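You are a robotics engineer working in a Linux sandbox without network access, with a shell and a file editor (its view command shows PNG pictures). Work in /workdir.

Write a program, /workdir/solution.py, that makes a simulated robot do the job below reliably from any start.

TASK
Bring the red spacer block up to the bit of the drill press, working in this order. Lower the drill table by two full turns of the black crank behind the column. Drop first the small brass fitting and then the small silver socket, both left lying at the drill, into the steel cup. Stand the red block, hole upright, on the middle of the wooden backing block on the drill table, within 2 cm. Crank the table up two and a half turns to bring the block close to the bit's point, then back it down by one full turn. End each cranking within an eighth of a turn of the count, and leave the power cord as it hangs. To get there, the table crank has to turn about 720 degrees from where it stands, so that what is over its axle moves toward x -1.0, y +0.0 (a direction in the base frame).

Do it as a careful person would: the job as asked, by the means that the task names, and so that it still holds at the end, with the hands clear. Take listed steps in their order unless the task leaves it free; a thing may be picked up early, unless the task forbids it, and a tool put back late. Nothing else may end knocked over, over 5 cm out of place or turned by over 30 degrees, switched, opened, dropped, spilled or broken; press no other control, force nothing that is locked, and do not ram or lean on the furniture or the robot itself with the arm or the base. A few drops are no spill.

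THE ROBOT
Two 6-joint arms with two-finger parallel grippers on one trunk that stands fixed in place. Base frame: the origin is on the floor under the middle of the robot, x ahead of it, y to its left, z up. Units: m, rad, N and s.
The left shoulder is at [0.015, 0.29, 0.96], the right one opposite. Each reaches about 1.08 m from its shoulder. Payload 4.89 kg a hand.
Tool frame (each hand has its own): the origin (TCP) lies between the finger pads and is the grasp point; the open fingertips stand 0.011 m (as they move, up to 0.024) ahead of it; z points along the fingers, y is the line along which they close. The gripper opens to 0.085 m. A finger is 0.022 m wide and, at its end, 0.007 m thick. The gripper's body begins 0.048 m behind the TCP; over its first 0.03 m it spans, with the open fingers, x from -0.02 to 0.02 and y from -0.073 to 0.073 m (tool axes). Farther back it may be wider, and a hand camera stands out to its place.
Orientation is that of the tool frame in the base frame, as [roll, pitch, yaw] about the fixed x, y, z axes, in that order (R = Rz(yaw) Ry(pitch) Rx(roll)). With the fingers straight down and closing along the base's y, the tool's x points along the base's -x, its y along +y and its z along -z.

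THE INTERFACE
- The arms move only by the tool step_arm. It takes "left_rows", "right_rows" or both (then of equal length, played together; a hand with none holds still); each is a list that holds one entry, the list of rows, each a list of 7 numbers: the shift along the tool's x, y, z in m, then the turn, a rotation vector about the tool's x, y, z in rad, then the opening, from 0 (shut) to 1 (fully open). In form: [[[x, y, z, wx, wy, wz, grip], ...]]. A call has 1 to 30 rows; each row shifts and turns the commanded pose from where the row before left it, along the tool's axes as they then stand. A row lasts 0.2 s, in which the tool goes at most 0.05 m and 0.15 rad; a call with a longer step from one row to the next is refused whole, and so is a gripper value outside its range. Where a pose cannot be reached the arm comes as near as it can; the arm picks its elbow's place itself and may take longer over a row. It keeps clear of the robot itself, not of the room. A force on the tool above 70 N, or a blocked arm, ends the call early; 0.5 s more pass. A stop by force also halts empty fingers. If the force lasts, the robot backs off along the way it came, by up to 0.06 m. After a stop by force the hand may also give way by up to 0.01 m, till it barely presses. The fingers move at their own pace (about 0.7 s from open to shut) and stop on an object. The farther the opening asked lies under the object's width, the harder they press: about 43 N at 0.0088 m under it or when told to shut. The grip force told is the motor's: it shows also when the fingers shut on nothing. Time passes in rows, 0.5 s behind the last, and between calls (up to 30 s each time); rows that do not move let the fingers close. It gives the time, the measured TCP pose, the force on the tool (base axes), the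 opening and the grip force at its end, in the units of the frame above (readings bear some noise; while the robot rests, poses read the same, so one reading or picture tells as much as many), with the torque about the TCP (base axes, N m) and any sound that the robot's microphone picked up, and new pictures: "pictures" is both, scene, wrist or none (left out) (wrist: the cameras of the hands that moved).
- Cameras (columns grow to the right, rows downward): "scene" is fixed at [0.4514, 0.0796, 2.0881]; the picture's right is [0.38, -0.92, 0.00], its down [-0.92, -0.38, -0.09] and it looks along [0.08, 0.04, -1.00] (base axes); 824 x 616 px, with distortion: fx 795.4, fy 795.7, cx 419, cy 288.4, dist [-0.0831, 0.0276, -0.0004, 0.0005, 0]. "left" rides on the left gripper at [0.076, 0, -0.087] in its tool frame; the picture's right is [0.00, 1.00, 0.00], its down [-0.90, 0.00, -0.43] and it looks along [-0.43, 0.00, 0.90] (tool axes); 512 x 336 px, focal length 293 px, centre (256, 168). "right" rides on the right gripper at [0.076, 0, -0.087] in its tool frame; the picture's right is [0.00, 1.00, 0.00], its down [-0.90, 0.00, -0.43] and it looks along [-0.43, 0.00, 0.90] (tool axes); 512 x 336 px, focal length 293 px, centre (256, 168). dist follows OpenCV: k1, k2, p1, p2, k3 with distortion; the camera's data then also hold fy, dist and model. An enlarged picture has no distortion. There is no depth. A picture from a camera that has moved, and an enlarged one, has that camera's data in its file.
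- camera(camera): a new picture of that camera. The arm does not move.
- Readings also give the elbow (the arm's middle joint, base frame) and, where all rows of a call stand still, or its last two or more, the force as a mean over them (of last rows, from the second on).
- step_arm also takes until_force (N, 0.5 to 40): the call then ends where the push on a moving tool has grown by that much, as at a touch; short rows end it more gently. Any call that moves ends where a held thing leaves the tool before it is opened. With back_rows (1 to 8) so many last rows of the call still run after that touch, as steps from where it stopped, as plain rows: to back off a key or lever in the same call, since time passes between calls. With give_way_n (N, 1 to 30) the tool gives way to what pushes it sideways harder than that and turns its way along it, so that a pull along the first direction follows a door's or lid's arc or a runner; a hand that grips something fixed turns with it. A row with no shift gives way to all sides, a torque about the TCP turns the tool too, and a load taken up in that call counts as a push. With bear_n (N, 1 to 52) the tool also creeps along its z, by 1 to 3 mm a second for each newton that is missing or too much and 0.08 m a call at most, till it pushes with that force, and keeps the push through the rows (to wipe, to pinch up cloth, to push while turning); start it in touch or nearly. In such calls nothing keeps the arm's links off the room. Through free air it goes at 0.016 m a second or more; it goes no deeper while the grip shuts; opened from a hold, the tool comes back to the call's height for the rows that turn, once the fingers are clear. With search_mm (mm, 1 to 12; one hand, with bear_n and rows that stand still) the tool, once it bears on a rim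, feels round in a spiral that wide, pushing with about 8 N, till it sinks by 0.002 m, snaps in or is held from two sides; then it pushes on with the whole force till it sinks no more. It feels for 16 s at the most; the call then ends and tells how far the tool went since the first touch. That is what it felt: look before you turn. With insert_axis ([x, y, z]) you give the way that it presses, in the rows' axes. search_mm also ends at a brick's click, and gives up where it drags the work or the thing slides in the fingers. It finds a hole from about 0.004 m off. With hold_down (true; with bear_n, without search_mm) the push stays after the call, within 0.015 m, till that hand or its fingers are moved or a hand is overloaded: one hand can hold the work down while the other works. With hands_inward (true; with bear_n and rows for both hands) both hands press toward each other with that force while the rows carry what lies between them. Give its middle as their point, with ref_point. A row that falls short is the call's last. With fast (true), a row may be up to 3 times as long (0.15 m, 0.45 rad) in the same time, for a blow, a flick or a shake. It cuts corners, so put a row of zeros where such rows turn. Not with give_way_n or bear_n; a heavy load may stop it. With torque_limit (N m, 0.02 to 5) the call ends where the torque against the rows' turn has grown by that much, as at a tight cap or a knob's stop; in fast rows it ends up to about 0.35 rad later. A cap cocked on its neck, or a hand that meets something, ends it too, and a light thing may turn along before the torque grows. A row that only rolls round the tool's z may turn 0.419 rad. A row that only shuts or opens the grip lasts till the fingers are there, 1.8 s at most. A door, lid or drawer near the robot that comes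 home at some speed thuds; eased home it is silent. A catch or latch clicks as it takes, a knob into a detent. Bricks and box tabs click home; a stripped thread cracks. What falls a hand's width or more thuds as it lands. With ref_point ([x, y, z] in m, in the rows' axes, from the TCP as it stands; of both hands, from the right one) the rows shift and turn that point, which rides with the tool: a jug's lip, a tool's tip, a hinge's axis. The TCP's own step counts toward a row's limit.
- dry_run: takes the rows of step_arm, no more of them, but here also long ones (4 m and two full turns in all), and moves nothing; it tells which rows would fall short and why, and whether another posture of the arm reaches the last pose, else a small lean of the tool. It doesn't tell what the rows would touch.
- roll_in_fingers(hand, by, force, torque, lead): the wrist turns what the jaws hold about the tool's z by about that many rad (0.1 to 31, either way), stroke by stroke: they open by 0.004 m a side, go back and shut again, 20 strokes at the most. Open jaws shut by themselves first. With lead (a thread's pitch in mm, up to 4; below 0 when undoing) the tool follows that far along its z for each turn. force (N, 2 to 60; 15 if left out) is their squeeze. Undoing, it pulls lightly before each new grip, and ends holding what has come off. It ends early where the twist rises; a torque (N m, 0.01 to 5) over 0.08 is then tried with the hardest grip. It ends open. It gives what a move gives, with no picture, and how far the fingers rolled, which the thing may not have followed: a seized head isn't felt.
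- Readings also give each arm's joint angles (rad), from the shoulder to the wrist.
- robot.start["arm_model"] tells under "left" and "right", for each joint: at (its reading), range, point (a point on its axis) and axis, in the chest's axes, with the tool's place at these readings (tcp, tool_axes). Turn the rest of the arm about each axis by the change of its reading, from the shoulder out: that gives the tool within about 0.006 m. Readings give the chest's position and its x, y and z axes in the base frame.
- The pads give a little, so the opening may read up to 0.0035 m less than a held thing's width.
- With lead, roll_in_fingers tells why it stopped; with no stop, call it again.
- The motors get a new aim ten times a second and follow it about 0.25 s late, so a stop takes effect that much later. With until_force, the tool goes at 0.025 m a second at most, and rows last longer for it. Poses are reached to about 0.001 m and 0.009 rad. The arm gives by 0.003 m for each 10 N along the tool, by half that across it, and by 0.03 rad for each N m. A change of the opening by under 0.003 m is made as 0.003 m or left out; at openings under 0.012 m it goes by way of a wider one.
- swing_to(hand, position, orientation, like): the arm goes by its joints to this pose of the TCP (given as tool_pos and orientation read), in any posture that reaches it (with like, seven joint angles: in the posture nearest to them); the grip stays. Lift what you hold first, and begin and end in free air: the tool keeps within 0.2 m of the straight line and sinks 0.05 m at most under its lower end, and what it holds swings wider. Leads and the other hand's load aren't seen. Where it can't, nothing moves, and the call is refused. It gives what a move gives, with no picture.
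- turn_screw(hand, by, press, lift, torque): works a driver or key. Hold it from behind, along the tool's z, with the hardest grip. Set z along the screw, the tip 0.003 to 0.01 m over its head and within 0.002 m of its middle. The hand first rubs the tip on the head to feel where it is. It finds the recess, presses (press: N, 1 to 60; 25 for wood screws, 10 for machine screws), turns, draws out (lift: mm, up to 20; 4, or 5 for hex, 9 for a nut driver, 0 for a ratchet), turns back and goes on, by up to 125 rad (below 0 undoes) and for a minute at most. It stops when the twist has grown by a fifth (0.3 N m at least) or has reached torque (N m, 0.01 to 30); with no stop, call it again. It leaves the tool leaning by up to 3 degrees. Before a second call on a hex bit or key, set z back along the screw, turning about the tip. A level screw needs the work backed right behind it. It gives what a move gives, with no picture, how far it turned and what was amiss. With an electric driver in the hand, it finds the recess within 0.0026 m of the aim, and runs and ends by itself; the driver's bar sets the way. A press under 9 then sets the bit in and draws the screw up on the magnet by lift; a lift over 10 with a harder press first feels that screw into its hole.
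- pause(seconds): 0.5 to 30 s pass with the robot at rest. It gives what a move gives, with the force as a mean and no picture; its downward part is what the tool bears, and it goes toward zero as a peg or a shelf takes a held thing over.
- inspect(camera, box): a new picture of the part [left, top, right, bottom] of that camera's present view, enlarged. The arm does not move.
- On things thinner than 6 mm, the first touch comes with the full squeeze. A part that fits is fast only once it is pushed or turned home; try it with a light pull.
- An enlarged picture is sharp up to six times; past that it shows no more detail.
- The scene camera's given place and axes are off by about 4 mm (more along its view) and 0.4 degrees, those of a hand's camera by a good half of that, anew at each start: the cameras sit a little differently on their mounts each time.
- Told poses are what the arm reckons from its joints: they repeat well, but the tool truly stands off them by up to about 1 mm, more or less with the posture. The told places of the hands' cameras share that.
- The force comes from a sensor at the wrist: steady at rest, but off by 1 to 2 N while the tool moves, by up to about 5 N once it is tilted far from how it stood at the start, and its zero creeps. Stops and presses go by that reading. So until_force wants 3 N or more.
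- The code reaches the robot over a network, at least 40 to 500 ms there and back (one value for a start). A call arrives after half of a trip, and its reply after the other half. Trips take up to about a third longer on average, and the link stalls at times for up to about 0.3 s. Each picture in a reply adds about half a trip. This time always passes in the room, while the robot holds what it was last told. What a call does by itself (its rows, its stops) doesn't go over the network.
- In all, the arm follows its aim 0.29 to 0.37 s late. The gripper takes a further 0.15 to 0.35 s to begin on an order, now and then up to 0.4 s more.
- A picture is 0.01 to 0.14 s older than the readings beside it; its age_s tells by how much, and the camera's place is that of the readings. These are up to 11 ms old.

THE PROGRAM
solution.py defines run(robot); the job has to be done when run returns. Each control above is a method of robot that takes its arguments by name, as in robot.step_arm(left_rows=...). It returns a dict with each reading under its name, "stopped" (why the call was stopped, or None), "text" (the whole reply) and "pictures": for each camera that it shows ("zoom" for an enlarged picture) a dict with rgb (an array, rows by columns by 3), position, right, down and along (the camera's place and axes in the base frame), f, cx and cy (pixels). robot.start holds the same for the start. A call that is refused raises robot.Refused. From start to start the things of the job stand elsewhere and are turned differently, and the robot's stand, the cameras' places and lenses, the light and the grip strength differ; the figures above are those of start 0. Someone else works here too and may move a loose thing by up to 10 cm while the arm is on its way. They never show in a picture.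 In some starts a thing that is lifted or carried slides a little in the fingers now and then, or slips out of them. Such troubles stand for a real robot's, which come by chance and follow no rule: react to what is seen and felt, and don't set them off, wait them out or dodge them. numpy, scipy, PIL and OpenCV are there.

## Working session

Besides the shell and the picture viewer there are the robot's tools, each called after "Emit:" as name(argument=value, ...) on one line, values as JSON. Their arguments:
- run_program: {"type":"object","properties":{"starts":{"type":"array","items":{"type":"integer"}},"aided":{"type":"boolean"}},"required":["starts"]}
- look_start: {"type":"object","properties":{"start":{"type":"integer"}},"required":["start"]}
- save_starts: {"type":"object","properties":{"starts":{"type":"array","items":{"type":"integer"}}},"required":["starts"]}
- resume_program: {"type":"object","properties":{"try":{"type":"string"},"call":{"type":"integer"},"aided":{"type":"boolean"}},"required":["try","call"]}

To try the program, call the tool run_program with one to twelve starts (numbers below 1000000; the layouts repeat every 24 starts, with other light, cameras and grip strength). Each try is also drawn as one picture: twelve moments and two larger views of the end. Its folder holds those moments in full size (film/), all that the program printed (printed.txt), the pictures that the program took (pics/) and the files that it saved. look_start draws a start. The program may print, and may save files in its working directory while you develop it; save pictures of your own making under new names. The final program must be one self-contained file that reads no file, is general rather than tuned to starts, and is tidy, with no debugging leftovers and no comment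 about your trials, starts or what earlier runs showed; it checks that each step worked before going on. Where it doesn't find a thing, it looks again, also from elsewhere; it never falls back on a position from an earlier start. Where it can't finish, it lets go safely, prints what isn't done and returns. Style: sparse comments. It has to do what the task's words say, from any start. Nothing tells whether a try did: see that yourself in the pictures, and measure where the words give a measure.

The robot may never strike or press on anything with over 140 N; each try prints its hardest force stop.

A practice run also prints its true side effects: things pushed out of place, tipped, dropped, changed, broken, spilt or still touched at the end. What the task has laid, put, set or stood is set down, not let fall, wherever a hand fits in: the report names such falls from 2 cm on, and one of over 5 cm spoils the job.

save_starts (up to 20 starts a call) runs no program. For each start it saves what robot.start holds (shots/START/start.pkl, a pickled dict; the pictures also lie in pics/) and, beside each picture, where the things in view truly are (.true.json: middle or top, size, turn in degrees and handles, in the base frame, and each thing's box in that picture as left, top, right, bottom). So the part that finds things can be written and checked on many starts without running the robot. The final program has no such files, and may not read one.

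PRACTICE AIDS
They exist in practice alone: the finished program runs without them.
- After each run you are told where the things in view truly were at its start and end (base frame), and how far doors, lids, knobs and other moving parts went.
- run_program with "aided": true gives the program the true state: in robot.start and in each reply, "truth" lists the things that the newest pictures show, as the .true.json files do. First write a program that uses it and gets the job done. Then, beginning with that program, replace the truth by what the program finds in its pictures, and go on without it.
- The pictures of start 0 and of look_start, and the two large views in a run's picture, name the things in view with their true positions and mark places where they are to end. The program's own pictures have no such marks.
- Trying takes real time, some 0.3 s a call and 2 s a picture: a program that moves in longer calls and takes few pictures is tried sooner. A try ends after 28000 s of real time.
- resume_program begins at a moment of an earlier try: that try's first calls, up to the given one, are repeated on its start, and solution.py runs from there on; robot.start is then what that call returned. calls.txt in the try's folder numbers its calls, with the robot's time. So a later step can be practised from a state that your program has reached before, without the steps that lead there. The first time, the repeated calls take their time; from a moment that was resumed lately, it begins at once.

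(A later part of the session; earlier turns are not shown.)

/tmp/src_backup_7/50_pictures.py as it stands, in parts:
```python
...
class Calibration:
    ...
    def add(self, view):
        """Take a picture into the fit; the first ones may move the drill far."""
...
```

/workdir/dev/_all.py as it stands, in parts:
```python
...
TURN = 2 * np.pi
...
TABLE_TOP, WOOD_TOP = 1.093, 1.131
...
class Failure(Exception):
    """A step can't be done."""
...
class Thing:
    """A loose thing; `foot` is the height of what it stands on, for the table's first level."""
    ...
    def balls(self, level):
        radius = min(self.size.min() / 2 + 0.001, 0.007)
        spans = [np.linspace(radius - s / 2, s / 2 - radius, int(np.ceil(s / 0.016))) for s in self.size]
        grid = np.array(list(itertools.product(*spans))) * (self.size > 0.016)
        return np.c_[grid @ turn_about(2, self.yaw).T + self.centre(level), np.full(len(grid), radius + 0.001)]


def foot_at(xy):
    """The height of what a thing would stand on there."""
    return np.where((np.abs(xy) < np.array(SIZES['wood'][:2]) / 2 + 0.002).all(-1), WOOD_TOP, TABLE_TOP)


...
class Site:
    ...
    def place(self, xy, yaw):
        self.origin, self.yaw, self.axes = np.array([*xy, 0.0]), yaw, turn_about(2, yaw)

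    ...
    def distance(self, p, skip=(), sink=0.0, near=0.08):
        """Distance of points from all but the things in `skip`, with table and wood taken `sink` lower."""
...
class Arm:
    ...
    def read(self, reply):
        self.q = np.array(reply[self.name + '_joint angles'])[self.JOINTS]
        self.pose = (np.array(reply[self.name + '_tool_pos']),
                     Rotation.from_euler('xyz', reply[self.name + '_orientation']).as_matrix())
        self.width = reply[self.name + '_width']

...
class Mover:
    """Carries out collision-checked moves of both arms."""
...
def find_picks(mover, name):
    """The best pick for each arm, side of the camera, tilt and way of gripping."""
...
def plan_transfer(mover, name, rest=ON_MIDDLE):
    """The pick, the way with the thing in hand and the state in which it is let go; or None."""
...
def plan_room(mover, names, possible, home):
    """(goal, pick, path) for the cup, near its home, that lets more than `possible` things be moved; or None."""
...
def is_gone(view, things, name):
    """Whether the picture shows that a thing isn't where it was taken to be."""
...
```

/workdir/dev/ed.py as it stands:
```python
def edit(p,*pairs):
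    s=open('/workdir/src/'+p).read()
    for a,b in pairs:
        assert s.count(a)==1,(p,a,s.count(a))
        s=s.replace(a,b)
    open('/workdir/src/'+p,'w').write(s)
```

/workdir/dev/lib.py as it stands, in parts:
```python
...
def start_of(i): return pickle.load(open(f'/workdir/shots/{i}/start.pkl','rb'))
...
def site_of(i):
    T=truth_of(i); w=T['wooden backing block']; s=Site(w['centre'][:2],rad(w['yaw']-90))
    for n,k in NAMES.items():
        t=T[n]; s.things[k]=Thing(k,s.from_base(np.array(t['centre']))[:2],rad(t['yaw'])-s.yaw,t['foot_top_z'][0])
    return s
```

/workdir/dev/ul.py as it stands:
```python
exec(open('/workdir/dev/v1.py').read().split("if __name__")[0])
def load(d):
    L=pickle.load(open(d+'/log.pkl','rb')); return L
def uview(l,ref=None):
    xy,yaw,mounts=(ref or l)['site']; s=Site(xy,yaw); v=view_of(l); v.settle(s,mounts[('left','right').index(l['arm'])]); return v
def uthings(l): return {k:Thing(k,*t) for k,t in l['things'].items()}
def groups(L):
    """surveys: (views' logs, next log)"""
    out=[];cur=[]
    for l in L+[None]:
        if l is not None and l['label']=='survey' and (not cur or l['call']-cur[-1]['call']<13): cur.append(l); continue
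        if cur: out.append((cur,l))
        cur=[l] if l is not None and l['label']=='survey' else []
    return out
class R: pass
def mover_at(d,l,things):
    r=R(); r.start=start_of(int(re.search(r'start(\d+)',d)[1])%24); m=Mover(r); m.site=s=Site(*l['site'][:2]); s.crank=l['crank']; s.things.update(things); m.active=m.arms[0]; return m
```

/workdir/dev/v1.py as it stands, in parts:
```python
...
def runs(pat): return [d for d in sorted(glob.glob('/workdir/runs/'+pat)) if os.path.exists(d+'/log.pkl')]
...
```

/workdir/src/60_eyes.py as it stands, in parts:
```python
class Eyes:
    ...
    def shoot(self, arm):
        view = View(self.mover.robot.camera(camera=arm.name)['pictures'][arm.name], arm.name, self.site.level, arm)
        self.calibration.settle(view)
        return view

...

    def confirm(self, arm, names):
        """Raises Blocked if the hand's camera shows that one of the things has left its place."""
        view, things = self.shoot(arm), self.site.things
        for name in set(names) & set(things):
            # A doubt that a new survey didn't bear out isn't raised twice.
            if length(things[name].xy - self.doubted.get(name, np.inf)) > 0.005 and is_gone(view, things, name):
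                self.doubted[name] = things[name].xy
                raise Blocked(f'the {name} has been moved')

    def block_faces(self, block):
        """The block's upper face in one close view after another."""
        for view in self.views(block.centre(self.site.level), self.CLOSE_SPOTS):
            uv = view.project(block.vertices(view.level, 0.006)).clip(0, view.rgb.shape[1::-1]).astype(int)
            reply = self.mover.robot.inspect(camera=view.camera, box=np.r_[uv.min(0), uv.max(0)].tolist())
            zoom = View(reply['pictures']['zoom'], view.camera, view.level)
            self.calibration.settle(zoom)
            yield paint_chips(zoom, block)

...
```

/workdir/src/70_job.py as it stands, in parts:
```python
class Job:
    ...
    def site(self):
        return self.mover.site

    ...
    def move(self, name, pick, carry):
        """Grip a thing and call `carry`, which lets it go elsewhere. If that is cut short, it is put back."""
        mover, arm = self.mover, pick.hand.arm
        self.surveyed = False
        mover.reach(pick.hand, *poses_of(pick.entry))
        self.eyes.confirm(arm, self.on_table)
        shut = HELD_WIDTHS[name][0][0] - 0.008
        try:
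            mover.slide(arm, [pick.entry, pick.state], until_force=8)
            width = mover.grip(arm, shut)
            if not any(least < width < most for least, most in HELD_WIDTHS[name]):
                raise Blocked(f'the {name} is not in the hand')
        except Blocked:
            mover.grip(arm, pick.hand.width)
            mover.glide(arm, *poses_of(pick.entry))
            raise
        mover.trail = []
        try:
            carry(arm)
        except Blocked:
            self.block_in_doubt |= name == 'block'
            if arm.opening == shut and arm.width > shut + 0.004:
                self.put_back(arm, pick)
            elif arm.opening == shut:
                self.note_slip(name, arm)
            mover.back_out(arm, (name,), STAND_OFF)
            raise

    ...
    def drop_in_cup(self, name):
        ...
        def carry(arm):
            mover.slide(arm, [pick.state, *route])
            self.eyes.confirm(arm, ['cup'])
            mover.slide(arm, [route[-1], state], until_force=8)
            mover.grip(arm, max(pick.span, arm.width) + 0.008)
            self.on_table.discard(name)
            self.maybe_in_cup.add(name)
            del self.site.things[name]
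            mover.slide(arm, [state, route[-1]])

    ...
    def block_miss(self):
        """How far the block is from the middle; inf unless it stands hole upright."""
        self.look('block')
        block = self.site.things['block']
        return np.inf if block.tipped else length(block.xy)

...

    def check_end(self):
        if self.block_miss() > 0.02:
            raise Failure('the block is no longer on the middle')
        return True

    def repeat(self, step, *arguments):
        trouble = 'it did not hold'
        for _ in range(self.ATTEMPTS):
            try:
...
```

```bash
cd /workdir; cat dev/mc3.py; cat src/20_planning.py; sed -n 140,340p src/10_geometry.py
```

```text
exec(open('/workdir/dev/mc4.py').read().split("if __name__")[0])
N=int(sys.argv[2]); rng=np.random.default_rng(int(sys.argv[3]) if len(sys.argv)>3 else 1)
for i in eval(sys.argv[1]):
    st=[]
    for n in range(N):
        r=R(); r.start=start_of(i); m=Mover(r); m.rng=rng; s=m.site=site_of(i); s.crank=-2*TURN; m.active=m.arms[rng.integers(2)]
        s.place(s.origin[:2]+rng.normal(size=2)*0.001,s.yaw+rng.normal()*0.003)
        for k,t in s.things.items():
            if k!='wood': t.xy=t.xy+rng.normal(size=2)*0.0013; t.yaw+=rng.normal()*rad(4 if k=='fitting' else 2)
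        t=time.time(); ok,log,plans=play(m)
        if log: print('  ',i,n,ok,log,flush=True)
        if ok: st.append([1000*p[0].score for p in plans][-3:]+[t-time.time()]) if len(plans)==3 else None
    print(i,np.min(st,0).round(1),flush=True)


JOINT_SCALE = np.array([0.7, 0.7, 0.5, 0.3, 0.27, 0.1])
STATE_SCALE = np.array([1, 1, 1, 0.2, 0.2, 0.1])


def find_route(start, goal, is_free, low, high, scale, step, rounds, rng):
    """Corner points from start to goal by two random trees, then shortened; None if none is found."""

    def advance(a, b):
        points = subdivide([a, b], scale, step)[1:]
        free = is_free(points)
        return points[:len(points) if free.all() else max(free.argmin() - 1, 0)], free.all()

    if advance(start, goal)[1]:
        return [start, goal]
    trees = [([start], [-1]), ([goal], [-1])]

    def grow(tree, target, most):
        nodes, parents = tree
        gaps = length((np.array(nodes) - target) * scale)
        k = gaps.argmin()
        points, whole = advance(nodes[k], nodes[k] + (target - nodes[k]) * min(1, most / max(gaps[k], 1e-9)))
        if len(points):
            nodes.append(points[-1])
            parents.append(k)
        return len(points) > 0, whole

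    def branch(tree):
        k, points = len(tree[0]) - 1, []
        while k >= 0:
            points.append(tree[0][k])
            k = tree[1][k]
        return points

    for i in range(rounds):
        mine, other = trees[i % 2], trees[1 - i % 2]
        spread = rng.choice([0.03, 0.1, 0.3])
        target = np.clip(mine[0][rng.integers(len(mine[0]))] + rng.normal(size=len(start)) * spread / scale, low, high)
        if grow(mine, target, 20 * step)[0] and grow(other, mine[0][-1], np.inf)[1]:
            break
    else:
        return None
    route = branch(trees[0])[::-1] + branch(trees[1])[1:]
    for _ in range(40):
        if len(route) < 3:
            break
        i, j = np.sort(rng.choice(len(route) - 1, 2, replace=False))
        a, b = (route[k] + (route[k + 1] - route[k]) * rng.random() for k in (i, j))
        if advance(a, b)[1]:
            route = route[:i + 1] + [a, b] + route[j + 1:]
    pruned, k = [start], 0
    while k < len(route) - 1:
        k = next(j for j in range(len(route) - 1, k, -1) if j == k + 1 or advance(route[k], route[j])[1])
        pruned.append(route[k])
    return pruned


@dataclass
class Hand:
    """An arm with an opening and a load (balls in the tool frame), for planning."""
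    site: Site
    arm: Arm
    width: float
    load: np.ndarray = None
    skip: tuple = ()
    sink: float = 0.0
    other: Arm = None
    body_margin: float = 0.0

    def joints(self, position, axes):
        return self.arm.inverse(self.site.to_base(position), self.site.axes @ axes)

    def room_at(self, q):
        """Clearance of each posture; -1 where the arm can't take it."""
        q = np.atleast_2d(q)
        room = np.full(len(q), -1.0)
        balls = gripper_balls(self.width)
        if self.load is not None:
            balls = np.concatenate([balls, self.load])
        valid = np.flatnonzero(self.arm.allows(q))
        for rows in np.array_split(valid, len(valid) // 400 + 1) if len(valid) else []:
            position, axes, links = self.arm.forward(q[rows])
            points = position[:, None] + balls[:, :3] @ axes.transpose(0, 2, 1)
            gaps = [self.site.distance(self.site.from_base(points), self.skip, self.sink) - balls[:, 3],
                    self.site.distance(self.site.from_base(links), self.skip, near=0.14) - Arm.LINK_RADII]
            points, radii = self.arm.coarse_balls(position, axes, links)
            body = [box_distance(points[:, 4:], (-0.15, -0.56, 0.0), (0.18, 0.56, 0.81)) - radii[4:] + 0.02,
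                    post_distance(points, (-0.07, 0), 0.04, 0.0, 1.5) - radii,
                    box_distance(points, (-0.13, -0.13, 1.48), (0.02, 0.13, 1.72)) - radii]
            pairs = [(points[:, 19:], radii[19:], points[:, :9], radii[:9]),
                     (points[:, 27:], radii[27:], points[:, 9:19], radii[9:19])]
            if self.other is not None:
                pairs.append((points, radii, *self.other.coarse_balls(*self.other.forward(self.other.q))))
            body += [(length(a[:, :, None] - b[:, None]) - rb).min(2) - ra for a, ra, b, rb in pairs]
            gaps += [5 * (gap - self.body_margin) for gap in body]
            room[rows] = np.minimum(np.concatenate(gaps, 1).min(1), 0.06)
        return room

    def room(self, states):
        return self.room_at(self.joints(*poses_of(states)))

    def room_along(self, position, axes):
        q = self.joints(position, axes)
        if np.isnan(q).any() or np.abs(np.diff(q, axis=0)).max(initial=0) > 0.6:
            return -1.0
        return self.room_at(q).min()

    def room_through(self, states):
        return self.room_along(*poses_of(subdivide(states, STATE_SCALE, 0.006)))

    def margin_test(self, ends, margin):
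        """Postures pass with `margin` of room, or less close to a tighter end of the way."""
        rooms, places = np.maximum(self.room_at(ends), -0.03) - 0.001, self.arm.forward(ends)[0]

        def passes(q):
            away = length(self.arm.forward(np.nan_to_num(q))[0][:, None] - places)
            return self.room_at(q) > np.minimum(margin, (rooms + 0.1 * away).min(1))
        return passes

    def joint_route(self, start, goal, rng):
        for margin, rounds in ((0.035, 150), (0.02, 500), (0.01, 1500)):
            route = find_route(start, goal, self.margin_test(np.array([start, goal]), margin),
                               self.arm.low, self.arm.high, JOINT_SCALE, 0.012, rounds, rng)
            if route:
                return route
        return None

    def carry_route(self, start, goal, low, high, rng):
        """A way between two states that keeps within the given bounds."""
        ends = self.joints(*poses_of([start, goal]))
        low, high = np.minimum(low, np.minimum(start, goal)), np.maximum(high, np.maximum(start, goal))
        for margin, rounds in ((0.012, 150), (0.007, 300)):
            passes = self.margin_test(ends, margin)
            route = find_route(start, goal, lambda s: passes(self.joints(*poses_of(s))),
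                               low, high, STATE_SCALE, 0.005, rounds, rng)
            if route and self.room_through(route) > 0:
                return route
        return None
        return np.c_[grid @ turn_about(2, self.yaw).T + self.centre(level), np.full(len(grid), radius + 0.001)]


def foot_at(xy):
    """The height of what a thing would stand on there."""
    return np.where((np.abs(xy) < np.array(SIZES['wood'][:2]) / 2 + 0.002).all(-1), WOOD_TOP, TABLE_TOP)


def box_distance(p, low, high):
    d = np.abs(p - np.add(low, high) / 2) - np.subtract(high, low) / 2
    return length(np.maximum(d, 0)) + np.minimum(d.max(-1), 0)


def post_distance(p, xy, radius, bottom, top):
    side = length(p[..., :2] - xy) - radius
    end = np.maximum(bottom - p[..., 2], p[..., 2] - top)
    return np.hypot(np.maximum(side, 0), np.maximum(end, 0)) + np.minimum(np.maximum(side, end), 0)


def cup_distance(p, xy, foot):
    height = SIZES['cup'][2]
    r, z = length(p[..., :2] - xy), p[..., 2] - foot
    along = np.clip(z / height, 0, 1)
    wall = np.hypot(r - (CUP_FOOT + (CUP_RIM - CUP_FOOT) * along), z - along * height)
    return wall - 0.0015


class Site:
    """Where the drill stands, how its crank is turned and what lies on its table."""

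    BOXES = [((-0.075, -0.055, 1.455), (0.085, 0.30, 1.69)),      # head
             ((-0.04, -0.095, 1.52), (0.05, 0.0, 1.69)),          # switch
             ((-0.125, -0.135, 1.66), (0.135, 0.5, 2.1)),         # belt cover
             ((0.03, -0.08, 1.38), (0.12, -0.02, 1.69)),          # depth stop
             ((0.09, -0.12, 1.32), (0.20, 0.22, 1.69)),           # feed levers
             ((0.11, 0.25, 0.5), (0.30, 0.65, 1.5)),              # power cord
             ((0.04, 0.25, 1.2), (0.15, 0.32, 1.5)),
             ((0.0, 0.27, 1.335), (0.15, 0.42, 1.46)),            # motor lead
             ((-3.0, 0.648, 0.0), (3.0, 1.5, 3.0))]               # wall
    POSTS = [(BIT, BIT_RADIUS, BIT_TIP, 1.3), (BIT, 0.027, 1.29, 1.4), (BIT, 0.042, 1.385, 1.42),
             (BIT, 0.062, 1.405, 1.69), (COLUMN, 0.044, 0.0, 1.5), (COLUMN, 0.052, 1.2, 1.242),
             (np.array([0.004, 0.38]), 0.082, 1.44, 1.69)]

    def __init__(self, xy, yaw):
        self.place(xy, yaw)
        self.crank = 0.0
        self.things = {'wood': Thing('wood', np.zeros(2), 0.0, TABLE_TOP)}

    def place(self, xy, yaw):
        self.origin, self.yaw, self.axes = np.array([*xy, 0.0]), yaw, turn_about(2, yaw)

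    @property
    def level(self):
        return LEAD * self.crank / TURN

    def to_base(self, p):
        return p @ self.axes.T + self.origin

    def from_base(self, p):
        return (p - self.origin) @ self.axes

    def handle(self, angle):
        angle = np.asarray(angle, float)
        return AXLE + np.stack([-CRANK_RADIUS * np.sin(angle), np.zeros_like(angle),
                                LEAD * angle / TURN - CRANK_RADIUS * np.cos(angle)], -1)

    def distance(self, p, skip=(), sink=0.0, near=0.08):
        """Distance of points from all but the things in `skip`, with table and wood taken `sink` lower."""
        level, x = self.level, AXLE[0]
        boxes = self.BOXES + [((*TABLE_LOW - 0.003, 1.0 + level), (*TABLE_HIGH + 0.003, TABLE_TOP + level - sink))]
        if 'handle' in skip:
            boxes.append(((x - 0.09, 0.25, 0.94), (x + 0.09, 0.334, 1.17)))
        else:
            ends = np.array([self.handle(self.crank), AXLE + UP * level])
            boxes.append(((ends[:, 0].min() - 0.02, 0.25, ends[:, 2].min() - 0.02),
                          (ends[:, 0].max() + 0.02, 0.402, ends[:, 2].max() + 0.02)))
        if 'cup' not in self.things:
            boxes.append(((-0.15, -0.14, 1.0), (0.15, 0.15, WOOD_TOP + level + 0.03)))
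            boxes.append(((-0.08, -0.11, 1.0), (0.1, 0.12, WOOD_TOP + level + 0.08)))
        d = np.full(p.shape[:-1], 1.0)
        low, high = p.reshape(-1, 3).min(0) - near, p.reshape(-1, 3).max(0) + near
        for a, b in boxes:
            if (a < high).all() and (b > low).all():
                d = np.minimum(d, box_distance(p, a, b))
        for xy, radius, bottom, top in self.POSTS + [(COLUMN, 0.062, 0.92 + level, 1.087 + level)]:
            if ((*xy - radius, bottom) < high).all() and ((*xy + radius, top) > low).all():
                d = np.minimum(d, post_distance(p, xy, radius, bottom, top))
        for name, thing in self.things.items():
            centre, half = thing.centre(level), thing.size / 2
            if name in skip or (centre - length(half) > high).any() or (centre + length(half) < low).any():
                continue
            if thing.kind == 'cup':
                d = np.minimum(d, cup_distance(p, thing.xy, thing.foot + level))
            elif thing.kind == 'socket':
                d = np.minimum(d, post_distance(p, thing.xy, half[0], centre[2] - half[2], centre[2] + half[2]))
            else:
                top = half - UP * sink * (thing.kind == 'wood')
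                d = np.minimum(d, box_distance((p - centre) @ turn_about(2, thing.yaw), -half, top))
        return d


def gripper_balls(width):
    """Balls (x, y, z, radius in the tool frame) that cover the gripper, its camera and the flange."""
    half = width / 2
    tip = np.sqrt(0.0575 ** 2 - (half - 0.0057) ** 2) - 0.0328
    spread = (width - 0.03) / 0.055
    knee, knuckle = np.array([0.062 + 0.005 * spread, -0.075 - 0.017 * spread]), np.array([half + 0.026, tip - 0.052])
    finger = [(x, half + 0.0035, tip - z, 0.004) for x in (-0.0075, 0, 0.0075) for z in (0.0035, 0.011, 0.02, 0.03)]
    finger += [(x, half + 0.007, tip - z, 0.007) for x in (-0.005, 0.005) for z in (0.013, 0.024, 0.035)]
    finger += [(x, *yz, 0.009) for x in (-0.011, 0.011)
               for yz in np.linspace((half + 0.008, tip - 0.046), (0.013, -0.07), 4)]
    finger += [(x, *knuckle, 0.008) for x in (-0.006, 0.006)]
    finger += [(0, *yz, 0.009) for yz in np.linspace(knuckle, knee, 5)[1:]]
    finger += [(0, 0.046, -0.079, 0.012), (0, 0.014, -0.068, 0.018), (0, 0.022, -0.088, 0.021)]
    finger += [(-0.044, 0.007, z, 0.015) for z in (-0.095, -0.113)] + [(0.081, 0.004, -0.101, 0.017)]
    body = [(*(0.024 * flat(a)[:2]), -0.113, 0.015) for a in np.arange(8) * TURN / 8]
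    body += [(0.045, 0, -0.119, 0.008), (0.058, 0, -0.113, 0.008)]
    body += [(0, 0, z, 0.044) for z in (-0.145, -0.175, -0.21, -0.242, -0.265)]
    return np.concatenate([finger, np.array(finger) * (1, -1, 1, 1), body])


class Arm:
    """Kinematics of one six-joint arm, with its present posture and commanded pose."""

    UPPER, FORE, SIDEWAYS, WRIST = 0.425, 0.392, 0.134, 0.1
    JOINTS = [0, 1, 3, 4, 5, 6]
    LINK_RADII = np.repeat([0.075, 0.065, 0.072, 0.06, 0.072, 0.053], [2, 6, 3, 8, 1, 5])

    def __init__(self, name, start):
        model = start['arm_model'][name]
        self.name, self.side = name, 1 if name == 'right' else -1
        self.base = np.add(start['chest position'], model['point'][0])
        self.low, self.high = (np.array(model['range'])[self.JOINTS] + (0.11, -0.11)).T
        self.low[2], self.low[4], self.high[4] = 0.28, 0.243, 2.4
        self.rest_axes = np.array([[-1.0, 0, 0], [0, 0, self.side], [0, self.side, 0]])
        self.read(start)
        self.aim = self.pose
        self.opening = self.width

    def read(self, reply):
        self.q = np.array(reply[self.name + '_joint angles'])[self.JOINTS]
        self.pose = (np.array(reply[self.name + '_tool_pos']),
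                     Rotation.from_euler('xyz', reply[self.name + '_orientation']).as_matrix())
        self.width = reply[self.name + '_width']

    def take_up_drift(self):
        """Contact can shift the commanded pose, which a free hand then shows."""
        turn = Rotation.from_matrix(self.aim[1].T @ self.pose[1]).magnitude()
        if length(self.pose[0] - self.aim[0]) > 0.0014 or turn > 0.012:
            self.aim = self.pose

    def forward(self, q):
        """Tool positions, tool axes and the middles of the balls that cover the links."""
        q = np.atleast_2d(q)
        yaw, pitch = self.side * q[:, 0], q[:, 1] + q[:, 2] - q[:, 3]
        out, inward = flat(yaw), self.side * flat(yaw + np.pi / 2)

        def ray(angle):
            return np.sin(angle)[:, None] * out + np.cos(angle)[:, None] * UP

        upper, fore, wrist = ray(q[:, 1]), ray(q[:, 1] + q[:, 2]), ray(pitch + np.pi / 2)
        elbow = self.base + self.UPPER * upper
        hand = elbow + self.FORE * fore
        axes = (turn_about(2, yaw) @ turn_about(1, pitch) @ turn_about(0, -self.side * q[:, 4])
                @ turn_about(1, q[:, 5]) @ self.rest_axes)
        position = hand + self.SIDEWAYS * inward + self.WRIST * wrist + TOOL_LENGTH * axes[:, :, 2]
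        links = [self.base + s * inward for s in (0.0, 0.15)]
        links += [self.base + 0.138 * inward + s * upper for s in np.linspace(0.07, 0.36, 6)]
        links += [elbow + s * inward for s in (0.155, 0.08, 0.007)]
        links += [elbow + 0.007 * inward + s * fore for s in np.linspace(0.06, 0.35, 8)]
        links += [hand + s * inward for s in (0.005, 0.035, 0.085)]
        links += [hand + self.SIDEWAYS * inward + s * wrist for s in (-0.022, 0.015, 0.055)]
        return position, axes, np.stack(links, 1)

    def inverse(self, position, axes):
        """Joint angles with the elbow up and the wrist unflipped; nan where there are none."""
        w = position - TOOL_LENGTH * axes[:, :, 2] - self.base
        with np.errstate(invalid='ignore'):
            reach = np.sqrt(w[:, 0] ** 2 + w[:, 1] ** 2 - self.SIDEWAYS ** 2)
            yaw = np.arctan2(w[:, 1], w[:, 0]) - np.arctan2(self.side * self.SIDEWAYS, reach)
            m = turn_about(2, -yaw) @ axes @ self.rest_axes.T
            sign = -self.side
            pitch = np.arctan2(sign * m[:, 0, 1], sign * m[:, 2, 1])
            x, z = reach - self.WRIST * np.cos(pitch), w[:, 2] + self.WRIST * np.sin(pitch)
            elbow = np.arccos((x * x + z * z - self.UPPER ** 2 - self.FORE ** 2) / (2 * self.UPPER * self.FORE))
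            lift = np.arctan2(x, z) - np.arctan2(self.FORE * np.sin(elbow), self.UPPER + self.FORE * np.cos(elbow))
            middle = (self.low[3] + self.high[3]) / 2
            q = np.stack([wrap(self.side * yaw), lift, elbow, middle + wrap(lift + elbow - pitch - middle),
                          np.arccos(np.clip(m[:, 1, 1], -1, 1)), np.arctan2(sign * m[:, 1, 0], -sign * m[:, 1, 2])], 1)
        q[~self.allows(q) | (reach < 0.1)] = np.nan
        return q

    def allows(self, q):
        return ((q > self.low) & (q < self.high)).all(-1)

    def coarse_balls(self, position, axes, links):
        hand = np.array([(0, 0, -0.25, 0.055), (0, 0, -0.19, 0.05), (0, 0, -0.12, 0.06), (0.08, 0, -0.1, 0.03),
                         (0, 0.035, -0.06, 0.05), (0, -0.035, -0.06, 0.05), (0, 0, -0.01, 0.06)])
        points = position[:, None] + hand[:, :3] @ axes.transpose(0, 2, 1)
        return np.concatenate([links, points], 1), np.concatenate([self.LINK_RADII, hand[:, 3]])
```

```bash
cd /workdir; cat dev/f3.py; cat dev/mc4.py; cat dev/f5.py; cat dev/f6.py; cat dev/build.sh dev/ed.py
```

```text
exec(open('/workdir/dev/lib.py').read())
import sys
class R: pass
rng=np.random.default_rng(int(sys.argv[2]))
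def desc(p):
    pick,route,state=p
    return '%s h%4.0f t%2.0f r%3.0f s%2.0f -> h%4.0f n%d top%3.0f'%(pick.hand.arm.name[0],*np.degrees(pick.state[3:]),1000*pick.score,np.degrees(state[3]),len(route),1000*(np.array(route)[:,2].max()-1.101))
for i in eval(sys.argv[1]):
    r=R(); r.start=start_of(i); m=Mover(r); m.site=s=site_of(i); m.active=m.arms[0]; s.crank=-2*TURN
    del s.things['fitting'],s.things['socket']
    if i==22: s.things['cup'].xy=np.array([0.038,-0.039])
    mid=rng.random()<0.4
    s.things['block']=Thing('block',np.zeros(2) if mid else rng.uniform((-0.135,-0.02),(-0.11,0.06)),rng.uniform(0,TURN),WOOD_TOP if mid else TABLE_TOP,False)
    t=time.time(); res=plan_turn_over(m); t=time.time()-t
    head='%2d %s y%2.0f %3.0fs'%(i,(1000*s.things['block'].xy).round().astype(int).tolist(),np.degrees(s.things['block'].yaw)%90,t)
    if not res: print(head,'NONE',flush=True); continue
    s.things['block']=res[1]; b=plan_transfer(m,'block')
    print(head,(1000*res[1].xy).round().astype(int).tolist(),desc(res[0]),' | ',desc(b) if b else None,flush=True)
exec(open('/workdir/dev/lib.py').read())
import sys
class R: pass
def layout(seed):
    rng=np.random.default_rng(seed)
    i=int(rng.integers(24)); r=R(); r.start=start_of(i); m=Mover(r); m.site=s=site_of(i); m.active=m.arms[0]; s.crank=-2*TURN
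    u=rng.random()
    cup=np.array([0.052,0.075]) if u<0.3 else rng.uniform((0.01,0.03),(0.052,0.075)) if u<0.6 else rng.uniform((-0.05,-0.07),(0.052,0.075))
    while abs(length(cup-BIT)-CUP_RIM)<0.008: cup=rng.uniform((-0.05,-0.07),(0.052,0.075))
    s.things['cup'].xy=cup; del s.things['fitting'],s.things['socket']
    for name in('socket','fitting'):
        while True:
            t=Thing(name,rng.uniform((-0.069,-0.088),(0.069,0.088)),rng.uniform(0,TURN)); b=t.balls(s.level)
            if (s.distance(b[:,:3],('wood',),0.012)-b[:,3]).min()>0.012 and length(t.xy-cup)>0.04: break
        s.things[name]=t
    return i,m
def play(m):
    s=m.site; home=s.things['cup'].xy; names=['fitting','socket','block']; log=[]
    while names:
        plans=plan_in_turn(m,names)
        if len(plans)==len(names): return True,log,plans
        sh=plan_room(m,names,len(plans),home)
        if sh: s.things['cup'].xy=sh[0]; log.append((names[0],(1000*sh[0]).round().tolist(),round(1000*length(sh[0]-home)))); continue
        if not plans: return False,log+[names[0]+(':nopick' if not find_picks(m,names[0]) else ':noway')],None
        del s.things[names.pop(0)]
if __name__=='__main__':
  bad=0; seeds=eval(sys.argv[1])
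  for seed in seeds:
    i,m=layout(seed); s=m.site; desc={k[0]:(t.xy*1000).round().astype(int).tolist()+[round(np.degrees(t.yaw))%180]*(k=='fitting') for k,t in s.things.items() if k not in('wood','block')}
    t=time.time(); ok,log,_=play(m); bad+=not ok
    if log: print(seed,'ok ' if ok else 'BAD','stand',i,desc,log,'%.0fs'%(time.time()-t),flush=True)
  print('bad',bad,'of',len(seeds))
exec(open('/workdir/dev/ul.py').read())
for d,cs in (('021_start371',list(range(202,214))+[300,303,305,307,309,311,312,313]),('021_start382',range(310,325))):
    d='/workdir/runs/'+d; L=load(d); T,_=pickle.load(open(d+'/text.pkl','rb')); m=mover_at(d,L[-1],{}); arm=m.arms[1]
    print('low',arm.low,'high',arm.high)
    for c in cs:
        k,kw,r=T[c-1]
        if k!='step_arm': continue
        arm.read(r); st=m.state(arm)
        print(c,arm.q,arm.inverse(arm.pose[0][None],arm.pose[1][None])[0],(1000*st[:3]).round(),np.degrees(st[3:]).round())
exec(open('/workdir/dev/ul.py').read())
import sys; sys.path.insert(0,'/workdir/dev')
from wire import grid
ims=[]
for d in runs('021*'):
    L=load(d)
    for l in L:
        th=uthings(l)
        if l['label']=='confirm' and th['block'].tipped:
            v=uview(l,L[-1]); b=th['block']; ev=evidence_for('block',[v],th); tot,area=ev.cover(b); best,f=ev.fit(b)
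            print(d[-3:],l['call'],'%.2f %.2f'%(tot/area,best/area),(1000*b.xy).round(),(1000*(f.xy-b.xy)).round(1),np.degrees(f.yaw-b.yaw).round())
            if d.endswith('376') or len(ims)<2:
                im=v.rgb.astype(np.uint8).copy(); cv2.polylines(im,[cv2.convexHull(v.project(b.vertices(v.level)).astype(np.int32))],True,(0,255,0)); ims.append(im)
grid(ims,2)
#!/bin/bash
cd /workdir; cat src/*.py "$@" > solution.py; python3 -c "import ast;ast.parse(open('/workdir/solution.py').read())" && wc -l solution.py
def edit(p,*pairs):
    s=open('/workdir/src/'+p).read()
    for a,b in pairs:
        assert s.count(a)==1,(p,a,s.count(a))
        s=s.replace(a,b)
    open('/workdir/src/'+p,'w').write(s)
```

```bash
cd /workdir; cp -r src /tmp/src_backup_8; python3 - <<'E'
exec(open('dev/ed.py').read())
edit('60_eyes.py',
('''    def confirm(self, arm, names):
        """Raises Blocked if the hand's camera shows that one of the things has left its place."""
        view, things = self.shoot(arm), self.site.things
''','''    def confirm(self, view, names):
        """Raises Blocked if the picture shows that one of the things has left its place."""
        things = self.site.things
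'''),
('''self.CLOSE_SPOTS):
            uv =''','''self.CLOSE_SPOTS):
            self.confirm(view, ['block'])
            uv ='''))
edit('70_job.py',
("self.eyes.confirm(arm, self.on_table)","self.eyes.confirm(self.eyes.shoot(arm), self.on_table)"),
("self.eyes.confirm(arm, ['cup'])","self.eyes.confirm(self.eyes.shoot(arm), ['cup'])"),
('''    def check_end(self):
        if self.block_miss() > 0.02:
            raise Failure('the block is no longer on the middle')
        return True
''','''    def check_end(self):
        """If the block has left the middle meanwhile, the table goes down again and the last steps are redone."""
        if self.block_miss() < 0.02:
            return True
        for step in (self.crank_to, -2), (self.stand_block,), (self.crank_to, 0.5), (self.crank_to, -0.5):
            self.repeat(*step)
        return False
'''))
E
cat > dev/f9.py <<'E'
exec(open('/workdir/dev/lib.py').read())
import sys
class R: pass
tipped=sys.argv[3]=='1'
for seed in eval(sys.argv[1]):
    rng=np.random.default_rng(seed); i=int(rng.integers(24))
    r=R(); r.start=start_of(i); m=Mover(r); m.site=s=site_of(i); m.active=m.arms[0]; s.crank=-2*TURN
    del s.things['fitting'],s.things['socket'],s.things['block']
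    if i==22: s.things['cup'].xy=np.array([0.038,-0.039])
    while True:
        xy=rng.uniform(*{'path':((-0.14,-0.03),(0.02,0.06)),'all':((-0.14,-0.12),(0.15,0.13))}[sys.argv[2]])
        t=Thing('block',xy,rng.uniform(0,TURN),float(foot_at(xy)),tipped); b=t.balls(s.level); b=b[b[:,2]>b[:,2].min()+0.001]
        if (s.distance(b[:,:3])-b[:,3]).min()>0.001 and (t.foot==TABLE_TOP or (np.abs(xy)<(0.072,0.097)).all()): break
    s.things['block']=t
    t0=time.time(); p=plan_transfer(m,'block'); extra=''
    if not p:
        extra='nopick' if not find_picks(m,'block') else 'noway'
        if 'plan_side_move' in globals() and tipped: extra+=' side:%s'%bool(plan_side_move(m))
        else: extra+=' cup:%s'%bool(plan_room(m,['block'],0,s.things['cup'].xy))
    print(seed,i,(1000*xy).round(),'wood' if t.foot==WOOD_TOP else 'table','yaw %3.0f'%(np.degrees(t.yaw)%180),'ok' if p else 'BAD '+extra,'%.0fs'%(time.time()-t0),flush=True)
E
cat dev/lib.py | head -20; export OMP_NUM_THREADS=1; (timeout 550 python3 dev/f9.py "range(60)" path 1 > /tmp/a.txt &  timeout 550 python3 dev/f9.py "range(100,160)" all 0 > /tmp/b.txt; wait); grep -c . /tmp/a.txt /tmp/b.txt; grep BAD /tmp/a.txt; echo; grep BAD /tmp/b.txt
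```

```text
import glob,pickle,json,numpy as np,time
np.set_printoptions(precision=4,suppress=True,linewidth=170)
exec(compile(''.join(open(f).read() for f in sorted(glob.glob('/workdir/src/*.py'))),'/workdir/dev/_all.py','exec'))
open('/workdir/dev/_all.py','w').write(''.join(open(f).read() for f in sorted(glob.glob('/workdir/src/*.py'))))
NAMES={'brass union':'fitting','oil cup':'cup','socket':'socket','spacer block':'block'}
def start_of(i): return pickle.load(open(f'/workdir/shots/{i}/start.pkl','rb'))
def truth_of(i):
    T={}
    for c in ['scene','left','right']:
        for t in json.load(open(f'/workdir/shots/{i}/pics/000_{c}.true.json'))['things']: T.setdefault(t['name'],t)
    return T
def site_of(i):
    T=truth_of(i); w=T['wooden backing block']; s=Site(w['centre'][:2],rad(w['yaw']-90))
    for n,k in NAMES.items():
        t=T[n]; s.things[k]=Thing(k,s.from_base(np.array(t['centre']))[:2],rad(t['yaw'])-s.yaw,t['foot_top_z'][0])
    return s
/tmp/a.txt:60
/tmp/b.txt:60
7 22 [ 4. 40.] wood yaw  81 BAD nopick cup:False 2s
13 21 [-3. 43.] wood yaw  94 BAD noway cup:False 1s
38 5 [  9. -26.] wood yaw 121 BAD nopick cup:False 1s

100 18 [142.  29.] table yaw 104 BAD noway cup:True 252s
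102 10 [30. 86.] wood yaw 107 BAD nopick cup:False 1s
112 4 [105.  80.] table yaw   6 BAD nopick cup:False 3s
113 6 [ -7. 130.] table yaw 179 BAD nopick cup:False 4s
116 5 [114. 119.] table yaw 162 BAD nopick cup:False 1s
132 20 [133. 123.] table yaw 105 BAD nopick cup:False 2s
138 15 [110.  28.] table yaw  54 BAD nopick cup:False 4s
143 22 [143.   6.] table yaw  56 BAD nopick cup:False 27s
145 12 [115.  50.] table yaw  98 BAD nopick cup:False 3s
148 2 [ 37. 130.] table yaw 178 BAD nopick cup:False 1s
150 12 [130.  76.] table yaw 120 BAD nopick cup:False 4s
157 0 [110. -22.] table yaw  70 BAD nopick cup:False 1s
```

```bash
cd /workdir; export OMP_NUM_THREADS=1; (timeout 560 python3 dev/mc3.py "[22,6,18]" 12 5 > /tmp/a.txt &  timeout 560 python3 dev/mc3.py "[16,7,10,0,23]" 12 5 > /tmp/b.txt; wait); cat /tmp/a.txt /tmp/b.txt
```

```text
   22 0 True [('fitting', [36.0, -36.0], 30)]
   22 1 True [('fitting', [37.0, -37.0], 30)]
   22 2 True [('fitting', [37.0, -39.0], 30)]
   22 3 True [('fitting', [35.0, -37.0], 30)]
   22 4 True [('fitting', [37.0, -37.0], 30)]
   22 5 True [('fitting', [38.0, -40.0], 30)]
   22 6 True [('fitting', [36.0, -38.0], 30)]
   22 7 True [('fitting', [38.0, -36.0], 30)]
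   22 8 True [('fitting', [38.0, -38.0], 30)]
   22 9 True [('fitting', [38.0, -38.0], 30)]
   22 10 True [('fitting', [38.0, -36.0], 30)]
   22 11 True [('fitting', [36.0, -38.0], 30)]
22 [  4.9   9.8  10.3 -61.7]
16 [  6.5  10.   10.3 -13.9]
7 [  9.8   9.8  10.8 -11.1]
10 [  7.2   9.   10.3 -20.6]
```

```bash
cd /workdir; awk 'length>120' src/*.py; cat src/45_crank.py src/46_views.py src/50_pictures.py; dev/build.sh; python3 - <<'E'
import ast,re
s=open('/workdir/solution.py').read(); t=ast.parse(s)
names=set()
for n in ast.walk(t):
    if isinstance(n,(ast.FunctionDef,ast.ClassDef)): names.add(n.name)
    if isinstance(n,ast.Name) and isinstance(n.ctx,ast.Store): names.add(n.id)
    if isinstance(n,ast.Attribute) and isinstance(n.ctx,ast.Store): names.add(n.attr)
    if isinstance(n,ast.arg): names.add(n.arg)
    if isinstance(n,ast.alias): names.add((n.asname or n.name))
print([n for n in names if len(re.findall(r'\b'+re.escape(n)+r'\b',s))<2])
E
```

```text
@dataclass
class Strokes:
    """How a hand works the crank: it turns with the fixed handle, lets go, swings back and grips again."""
    hand: Hand
    lean: float
    low: float
    high: float

    DEPTH, SHUT, LOOSE = 0.005, 0.012, 0.048

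    def poses(self, angles, pitches, back=0.0):
        angles, pitches = np.broadcast_arrays(np.atleast_1d(angles), pitches)
        axes = turn_about(1, pitches) @ attitude(-self.lean, 0.0, -np.pi / 2)
        return self.hand.site.handle(angles) - (self.DEPTH + back) * axes[:, :, 2], axes

    def felt_angle(self):
        """The crank's angle by the hand that holds it."""
        site, (position, axes) = self.hand.site, self.hand.arm.pose
        x, _, z = site.from_base(position + self.DEPTH * axes[:, 2]) - AXLE - UP * site.level
        return site.crank + wrap(np.arctan2(-x, -z) - site.crank)


def plan_strokes(mover, first, last):
    """The arm, lean and range of pitch with the most room over the whole cranking."""
    angles = np.linspace(first, last, int(abs(last - first) / rad(25)) + 2)
    pitches = rad(np.arange(-30, 91, 7.5))
    options = []
    for hand, lean in itertools.product(mover.hands(Strokes.LOOSE, skip=('handle',)), rad([0, 10, 20])):
        strokes = Strokes(hand, lean, 0.0, 0.0)
        q = hand.joints(*strokes.poses(np.tile(angles, len(pitches)), pitches.repeat(len(angles))))
        rooms = hand.room_at(q).reshape(len(pitches), -1).min(1)
        ease = np.nan_to_num(np.abs(np.sin(q[:, 4]))).reshape(len(pitches), -1).min(1)
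        ends = hand.joints(*strokes.poses(np.tile([first, last], len(pitches)), pitches.repeat(2), CRANK_STAND_OFF))
        rooms = np.minimum(rooms, replace(hand, width=FULL_OPEN).room_at(ends).reshape(-1, 2).min(1))
        for steps in (4, 6, 8):
            for k in range(len(pitches) - steps):
                room, free = rooms[k:k + steps + 1].min(), ease[k:k + steps + 1].min()
                score = min(room, 0.018) + 0.02 * min(free, 0.45) + 0.0008 * steps - 0.005 * abs(lean - rad(10))
                options.append((score - 0.001 * abs(pitches[k]), room,
                                Strokes(hand, lean, pitches[k], pitches[k + steps])))
    _, room, strokes = max(options, key=lambda option: option[0])
    if room < 0.005:
        raise Failure('no arm can work the crank')
    return strokes


def find_view(mover, target, heading, elevation, distance, margin=0.025, taken=()):
    """The hand and state nearest to the wished one whose camera has the target clear of the fingers."""
    states = states_grid(heading + rad(np.arange(-60, 61, 10)), elevation + rad(np.arange(-20, 21, 5)))
    ranges = np.repeat(distance + np.array([-0.03, 0, 0.03, 0.06, 0.1]), len(states))
    states = np.tile(states, (5, 1))
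    sights = poses_of(states)[1][:, :, 2]
    costs = (np.abs(states[:, 3] - heading) + 1.5 * np.abs(states[:, 4] - elevation) + 5 * np.abs(ranges - distance)
             + 0.25 * (states[:, 5] > 0))
    for sight in taken:
        costs += 5 * np.maximum(0.5 - length(sights - sight), 0)
    states[:, 4] -= (CAMERA_PITCH - rad(6)) * np.cos(states[:, 5])
    states[:, :3] = target - ranges[:, None] * sights - poses_of(states)[1] @ CAMERA_AT
    options = []
    for hand in mover.hands(FULL_OPEN):
        order = np.argsort(costs)
        order = order[~np.isnan(hand.joints(*poses_of(states[order]))[:, 0])]
        for part in np.array_split(order, len(order) // 100 + 1):
            free = part[hand.room(states[part]) > margin] if len(part) else []
            if len(free):
                options.append((costs[free[0]] + 0.3 * mover.switch_cost(hand), hand, states[free[0]], sights[free[0]]))
                break
    return min(options, key=lambda option: option[0])[1:] if options else None


def blur(image, sigma):
    return cv2.GaussianBlur(image, (0, 0), sigma)


def disc(radius):
    return cv2.getStructuringElement(cv2.MORPH_ELLIPSE, (2 * radius + 1,) * 2)


def sample(image, uv):
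    """The image at pixel places of any shape; nan outside it."""
    points = np.ascontiguousarray(uv, np.float32).reshape(-1, 2)
    rows = np.pad(points, ((0, -len(points) % 512), (0, 0))).reshape(-1, 512, 2)
    values = cv2.remap(image, rows, None, cv2.INTER_LINEAR, borderValue=(np.nan,) * 4)
    return values.reshape(-1, *image.shape[2:])[:len(points)].reshape(uv.shape[:-1] + image.shape[2:])


def wood_box(level):
    half = (np.array(SIZES['wood']) - 0.001) * (0.5, 0.5, 0)
    return UP * (TABLE_TOP + level) - half, UP * (WOOD_TOP + level) + half


def outline(low, high, eye, spacing=0.008):
    """Points on the outline of a box as seen from `eye`, and the edges' directions."""
    points, directions = [], []
    for axis, sides in itertools.product(range(3), itertools.product((0, 1), repeat=2)):
        others = [k for k in range(3) if k != axis]
        facing = [eye[k] > high[k] if side else eye[k] < low[k] for k, side in zip(others, sides)]
        if facing[0] != facing[1]:
            along = np.arange(low[axis] + spacing / 2, high[axis] - spacing / 4, spacing)
            edge = np.outer(along, np.eye(3)[axis])
            edge[:, others] = [(low, high)[side][k] for k, side in zip(others, sides)]
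            points.append(edge)
            directions.append(np.tile(np.eye(3)[axis], (len(edge), 1)))
    return np.concatenate(points), np.concatenate(directions)


class View:
    """A picture and its camera, which `settle` places in the drill's frame."""

    def __init__(self, picture, camera, level, arm=None):
        rgb = picture['rgb']
        self.camera, self.level = camera, level
        self.f, self.middle = picture['f'], np.array([picture['cx'], picture['cy']])
        if 'dist' in picture:
            lenses = [np.array([[self.f, 0, self.middle[0]], [0, fy, self.middle[1]], [0, 0, 1]])
                      for fy in (picture['fy'], self.f)]
            rgb = cv2.undistort(rgb, lenses[0], np.array(picture['dist'], float), None, lenses[1])
        self.rgb = blur(rgb.astype(np.float32), 0.6)
        self.log = np.log(self.rgb + 10)
        self.yellow = self.rgb[..., :2].min(-1) - self.rgb[..., 2]
        self.eye = np.array(picture['position'])
        self.axes = np.array([picture[k] for k in ('right', 'down', 'along')]).T
        self.told = self.eye, self.axes, self.f
        self.fingers = np.zeros(rgb.shape[:2], bool)
        if arm is not None:
            balls = gripper_balls(arm.width)
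            balls = balls[balls[:, 2] > -0.09]
            self.fingers = self.ball_mask(arm.pose[0] + balls[:, :3] @ arm.pose[1].T, balls[:, 3] + 0.004)
        self.marks = None

    def settle(self, site, mount):
        """`mount` holds the camera's shift, its turn and the error of its focal length."""
        position, axes, f = self.told
        self.eye = site.from_base(position + axes @ mount[:3])
        self.axes = site.axes.T @ axes @ Rotation.from_rotvec(mount[3:6]).as_matrix()
        self.f = f * (1 + mount[6])

    def depth(self, p):
        return np.maximum((p - self.eye) @ self.axes[:, 2], 0.01)

    def project(self, p):
        return self.middle + self.f * ((p - self.eye) @ self.axes[:, :2]) / self.depth(p)[..., None]

    def normals(self, p, directions):
        step = self.project(p + 0.001 * directions) - self.project(p)
        return step[..., ::-1] * (1, -1) / (length(step)[..., None] + 1e-9)

    def on_plane(self, uv, z):
        ray = self.axes @ np.r_[(uv - self.middle) / self.f, 1]
        return self.eye + ray * (z - self.eye[2]) / ray[2]

    def ball_mask(self, centres, radii):
        mask = np.zeros(self.rgb.shape[:2], np.uint8)
        for uv, depth, radius in zip(self.project(centres), self.depth(centres), radii):
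            if depth > 0.03:
                cv2.circle(mask, uv.round().astype(int).tolist(), int(self.f * radius / depth + 1), 1, -1)
        return mask > 0

    def hull_mask(self, points, grow=0):
        """Where a convex body shows, widened by `grow` pixels."""
        ahead = (points - self.eye) @ self.axes[:, 2] - 0.015
        front, back = points[ahead > 0], points[ahead <= 0]
        shares = ahead[ahead > 0, None] / (ahead[ahead > 0, None] - ahead[ahead <= 0])
        cuts = front[:, None] + shares[..., None] * (back - front[:, None])
        mask = np.zeros(self.rgb.shape[:2], np.uint8)
        if len(front):
            uv = self.project(np.concatenate([front, cuts.reshape(-1, 3)]))
            cv2.fillConvexPoly(mask, cv2.convexHull((8 * uv).round().astype(np.int32)), 1, shift=3)
        return (cv2.dilate if grow > 0 else cv2.erode)(mask, disc(abs(grow))) > 0

    def wood_top(self):
        return self.hull_mask(corners(*wood_box(self.level))[1::2], -3)

    def wood_outline(self):
        """Points on the backing block's outline, their pixels and the outward normals there."""
        low, high = wood_box(self.level)
        points, directions = outline(low, high, self.eye)
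        uv, normals = self.project(points), self.normals(points, directions)
        outward = np.sign(((uv - self.project((low + high) / 2)) * normals).sum(-1))
        return points, uv, normals * outward[:, None]

    def mark_wood(self, reach):
        """Find the outline within `reach` pixels of where it is expected; gives the share that was found."""
        points, uv, normals = self.wood_outline()
        top = WOOD_TOP + self.level
        sides = ((uv - self.project(np.c_[points[:, :2], np.full(len(points), top)])) * normals).sum(-1)
        inward = np.where(points[:, 2] < top - 0.001, np.minimum(reach, sides - 4), reach)
        steps = np.arange(-reach - 3, reach + 3.1, 0.5)
        signal = np.where(self.fingers, np.nan, self.yellow + 0.3 * self.rgb[..., 1]).astype(np.float32)
        profile = sample(signal, uv[:, None] + steps[:, None] * normals[:, None])
        fall = ndimage.gaussian_filter1d(-np.gradient(profile, axis=1), 1.5, axis=1, mode='nearest')
        steps = steps[6:-6]
        fall = np.nan_to_num(fall)[:, 6:-6] * (steps >= -inward[:, None])
        best, strength = steps[fall.argmax(1)], fall.max(1)
        peak = np.clip(fall - 0.5 * strength[:, None], 0, None) * (np.abs(steps - best[:, None]) < 2)
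        offsets = peak @ steps / (peak.sum(1) + 1e-9)
        plain = inward > 1.5
        strong = strength > max(0.25 * np.percentile(strength, 75), 0.7)
        good = plain & strong & (best > 0.5 - inward) & (best < reach)
        self.marks = points[good], (uv + offsets[:, None] * normals)[good], normals[good]
        return good.sum() / plain.sum()

    def misfits(self):
        """Distances (m) of the marks from the outline."""
        points, uv, normals = self.marks
        return ((self.project(points) - uv) * normals).sum(-1) * self.depth(points) / self.f


def find_wood(view):
    """(quality, xy, yaw) of the backing block in the overhead picture, in the base frame."""
    yellow = blur(view.yellow, 2.0)
    red = view.rgb[..., 0] > 2 * view.rgb[..., 1:].max(-1) + 10
    near_red = ndimage.distance_transform_edt(~ndimage.binary_opening(red, iterations=3)) < 150
    top = np.percentile(yellow[near_red], 97) if near_red.any() else np.inf
    labels, count = ndimage.label(yellow > 0.65 * top)
    sizes = ndimage.sum(near_red, labels, np.arange(1, count + 1))
    shifts = np.stack(np.meshgrid(*[np.arange(-60, 61, 3)] * 2), -1).reshape(-1, 1, 2)
    signal = np.clip(yellow / top, 0.3, 0.75).astype(np.float32) / 0.45
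    best = 0.0, None, None
    for label in np.argsort(-sizes)[:2] + 1:
        middle = np.array(ndimage.center_of_mass(labels == label))[::-1]
        view.eye, view.axes, _ = view.told
        xy = view.on_plane(middle, WOOD_TOP)[:2]
        for yaw in np.arctan2(xy[1], xy[0]) + rad(np.arange(-90, 90, 3)):
            site = Site(xy, yaw)
            view.settle(site, np.zeros(7))
            points, uv, normals = view.wood_outline()
            weights = np.where(points[:, 0] > 0.075, 0.3, 1.0)
            steps = np.nan_to_num(sample(signal, uv + shifts - 4 * normals) - sample(signal, uv + shifts + 4 * normals))
            scores = steps @ weights / weights.sum()
            if scores.max() > best[0]:
                found = site.to_base(view.on_plane(middle + shifts[scores.argmax(), 0], WOOD_TOP))
                best = scores.max(), found[:2], yaw
    return best


class Calibration:
    """Fits the drill's place and the errors of the hand cameras' mounts to the backing block's outline."""

    CAMERAS = ('left', 'right')
    SPREADS = np.repeat([0.002, 0.0035, 0.01], [3, 3, 1])

    def __init__(self, site):
        self.site, self.views, self.mounts = site, [], np.zeros((2, 7))

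    def settle(self, view):
        view.settle(self.site, self.mounts[self.CAMERAS.index(view.camera)])

    def align(self):
        """Search widely for the place that suits all pictures."""
        shifts = np.array(list(itertools.product(*[np.arange(-0.04, 0.041, 0.002)] * 2, [0.0])))
        turns = rad(np.arange(-4, 5))
        scores = 0.0
        for view in self.views:
            self.settle(view)
            points, _, normals = view.wood_outline()
            top = view.hull_mask(corners(*wood_box(view.level)))
            signal = np.clip(blur(view.yellow, 1.5) / np.median(view.yellow[top]), 0.2, 0.6)
            uv = view.project(shifts[:, None, None] + points @ turn_about(2, -turns))
            scores += np.nansum(sample(signal, uv - 3 * normals) - sample(signal, uv + 3 * normals), -1)
        shift, turn = np.unravel_index(scores.argmax(), scores.shape)
        self.site.place(self.site.to_base(shifts[shift])[:2], self.site.yaw + turns[turn])

    def solve(self, softness):
        def residuals(x):
            self.site.place(x[:2], x[2])
            self.mounts = x[3:].reshape(2, 7)
            parts = [(self.mounts / self.SPREADS).ravel()]
            for view in self.views:
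                self.settle(view)
                misfits = view.misfits() / softness
                parts.append(np.sign(misfits) * np.sqrt(np.log1p(misfits ** 2)) * softness / 0.002)
            return np.concatenate(parts)

        start = np.r_[self.site.origin[:2], self.site.yaw, self.mounts.ravel()]
        residuals(optimize.least_squares(residuals, start, x_scale=0.002, max_nfev=12).x)

    def add(self, view):
        """Take a picture into the fit; the first ones may move the drill far."""
        self.views.append(view)
        if len(self.views) <= 3:
            self.align()
        for reach in (8, 3):
            for kept in self.views:
                self.settle(kept)
                kept.mark_wood(reach)
            self.solve(reach * 0.0002)

    def fits(self):
        return len(self.views) >= 3 and np.median([view.mark_wood(3) for view in self.views]) > 0.55
1893 solution.py
[]
```

```bash
cd /workdir; export OMP_NUM_THREADS=1; cat > dev/f10.py <<'E'
exec(open('/workdir/dev/ul.py').read())
n=0
for d in runs('02[12]*'):
    L=load(d)
    for l in L:
        if l['label']=='block_faces':
            th=uthings(l); n+=1
            if is_gone(uview(l),th,'block'): print(d[-12:],l['call'],'gone')
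print(n)
E
python3 dev/f10.py; dev/build.sh dev/trace.py
```

```text
022_start406 332 gone
022_start406 340 gone
022_start406 348 gone
164
1965 solution.py
```

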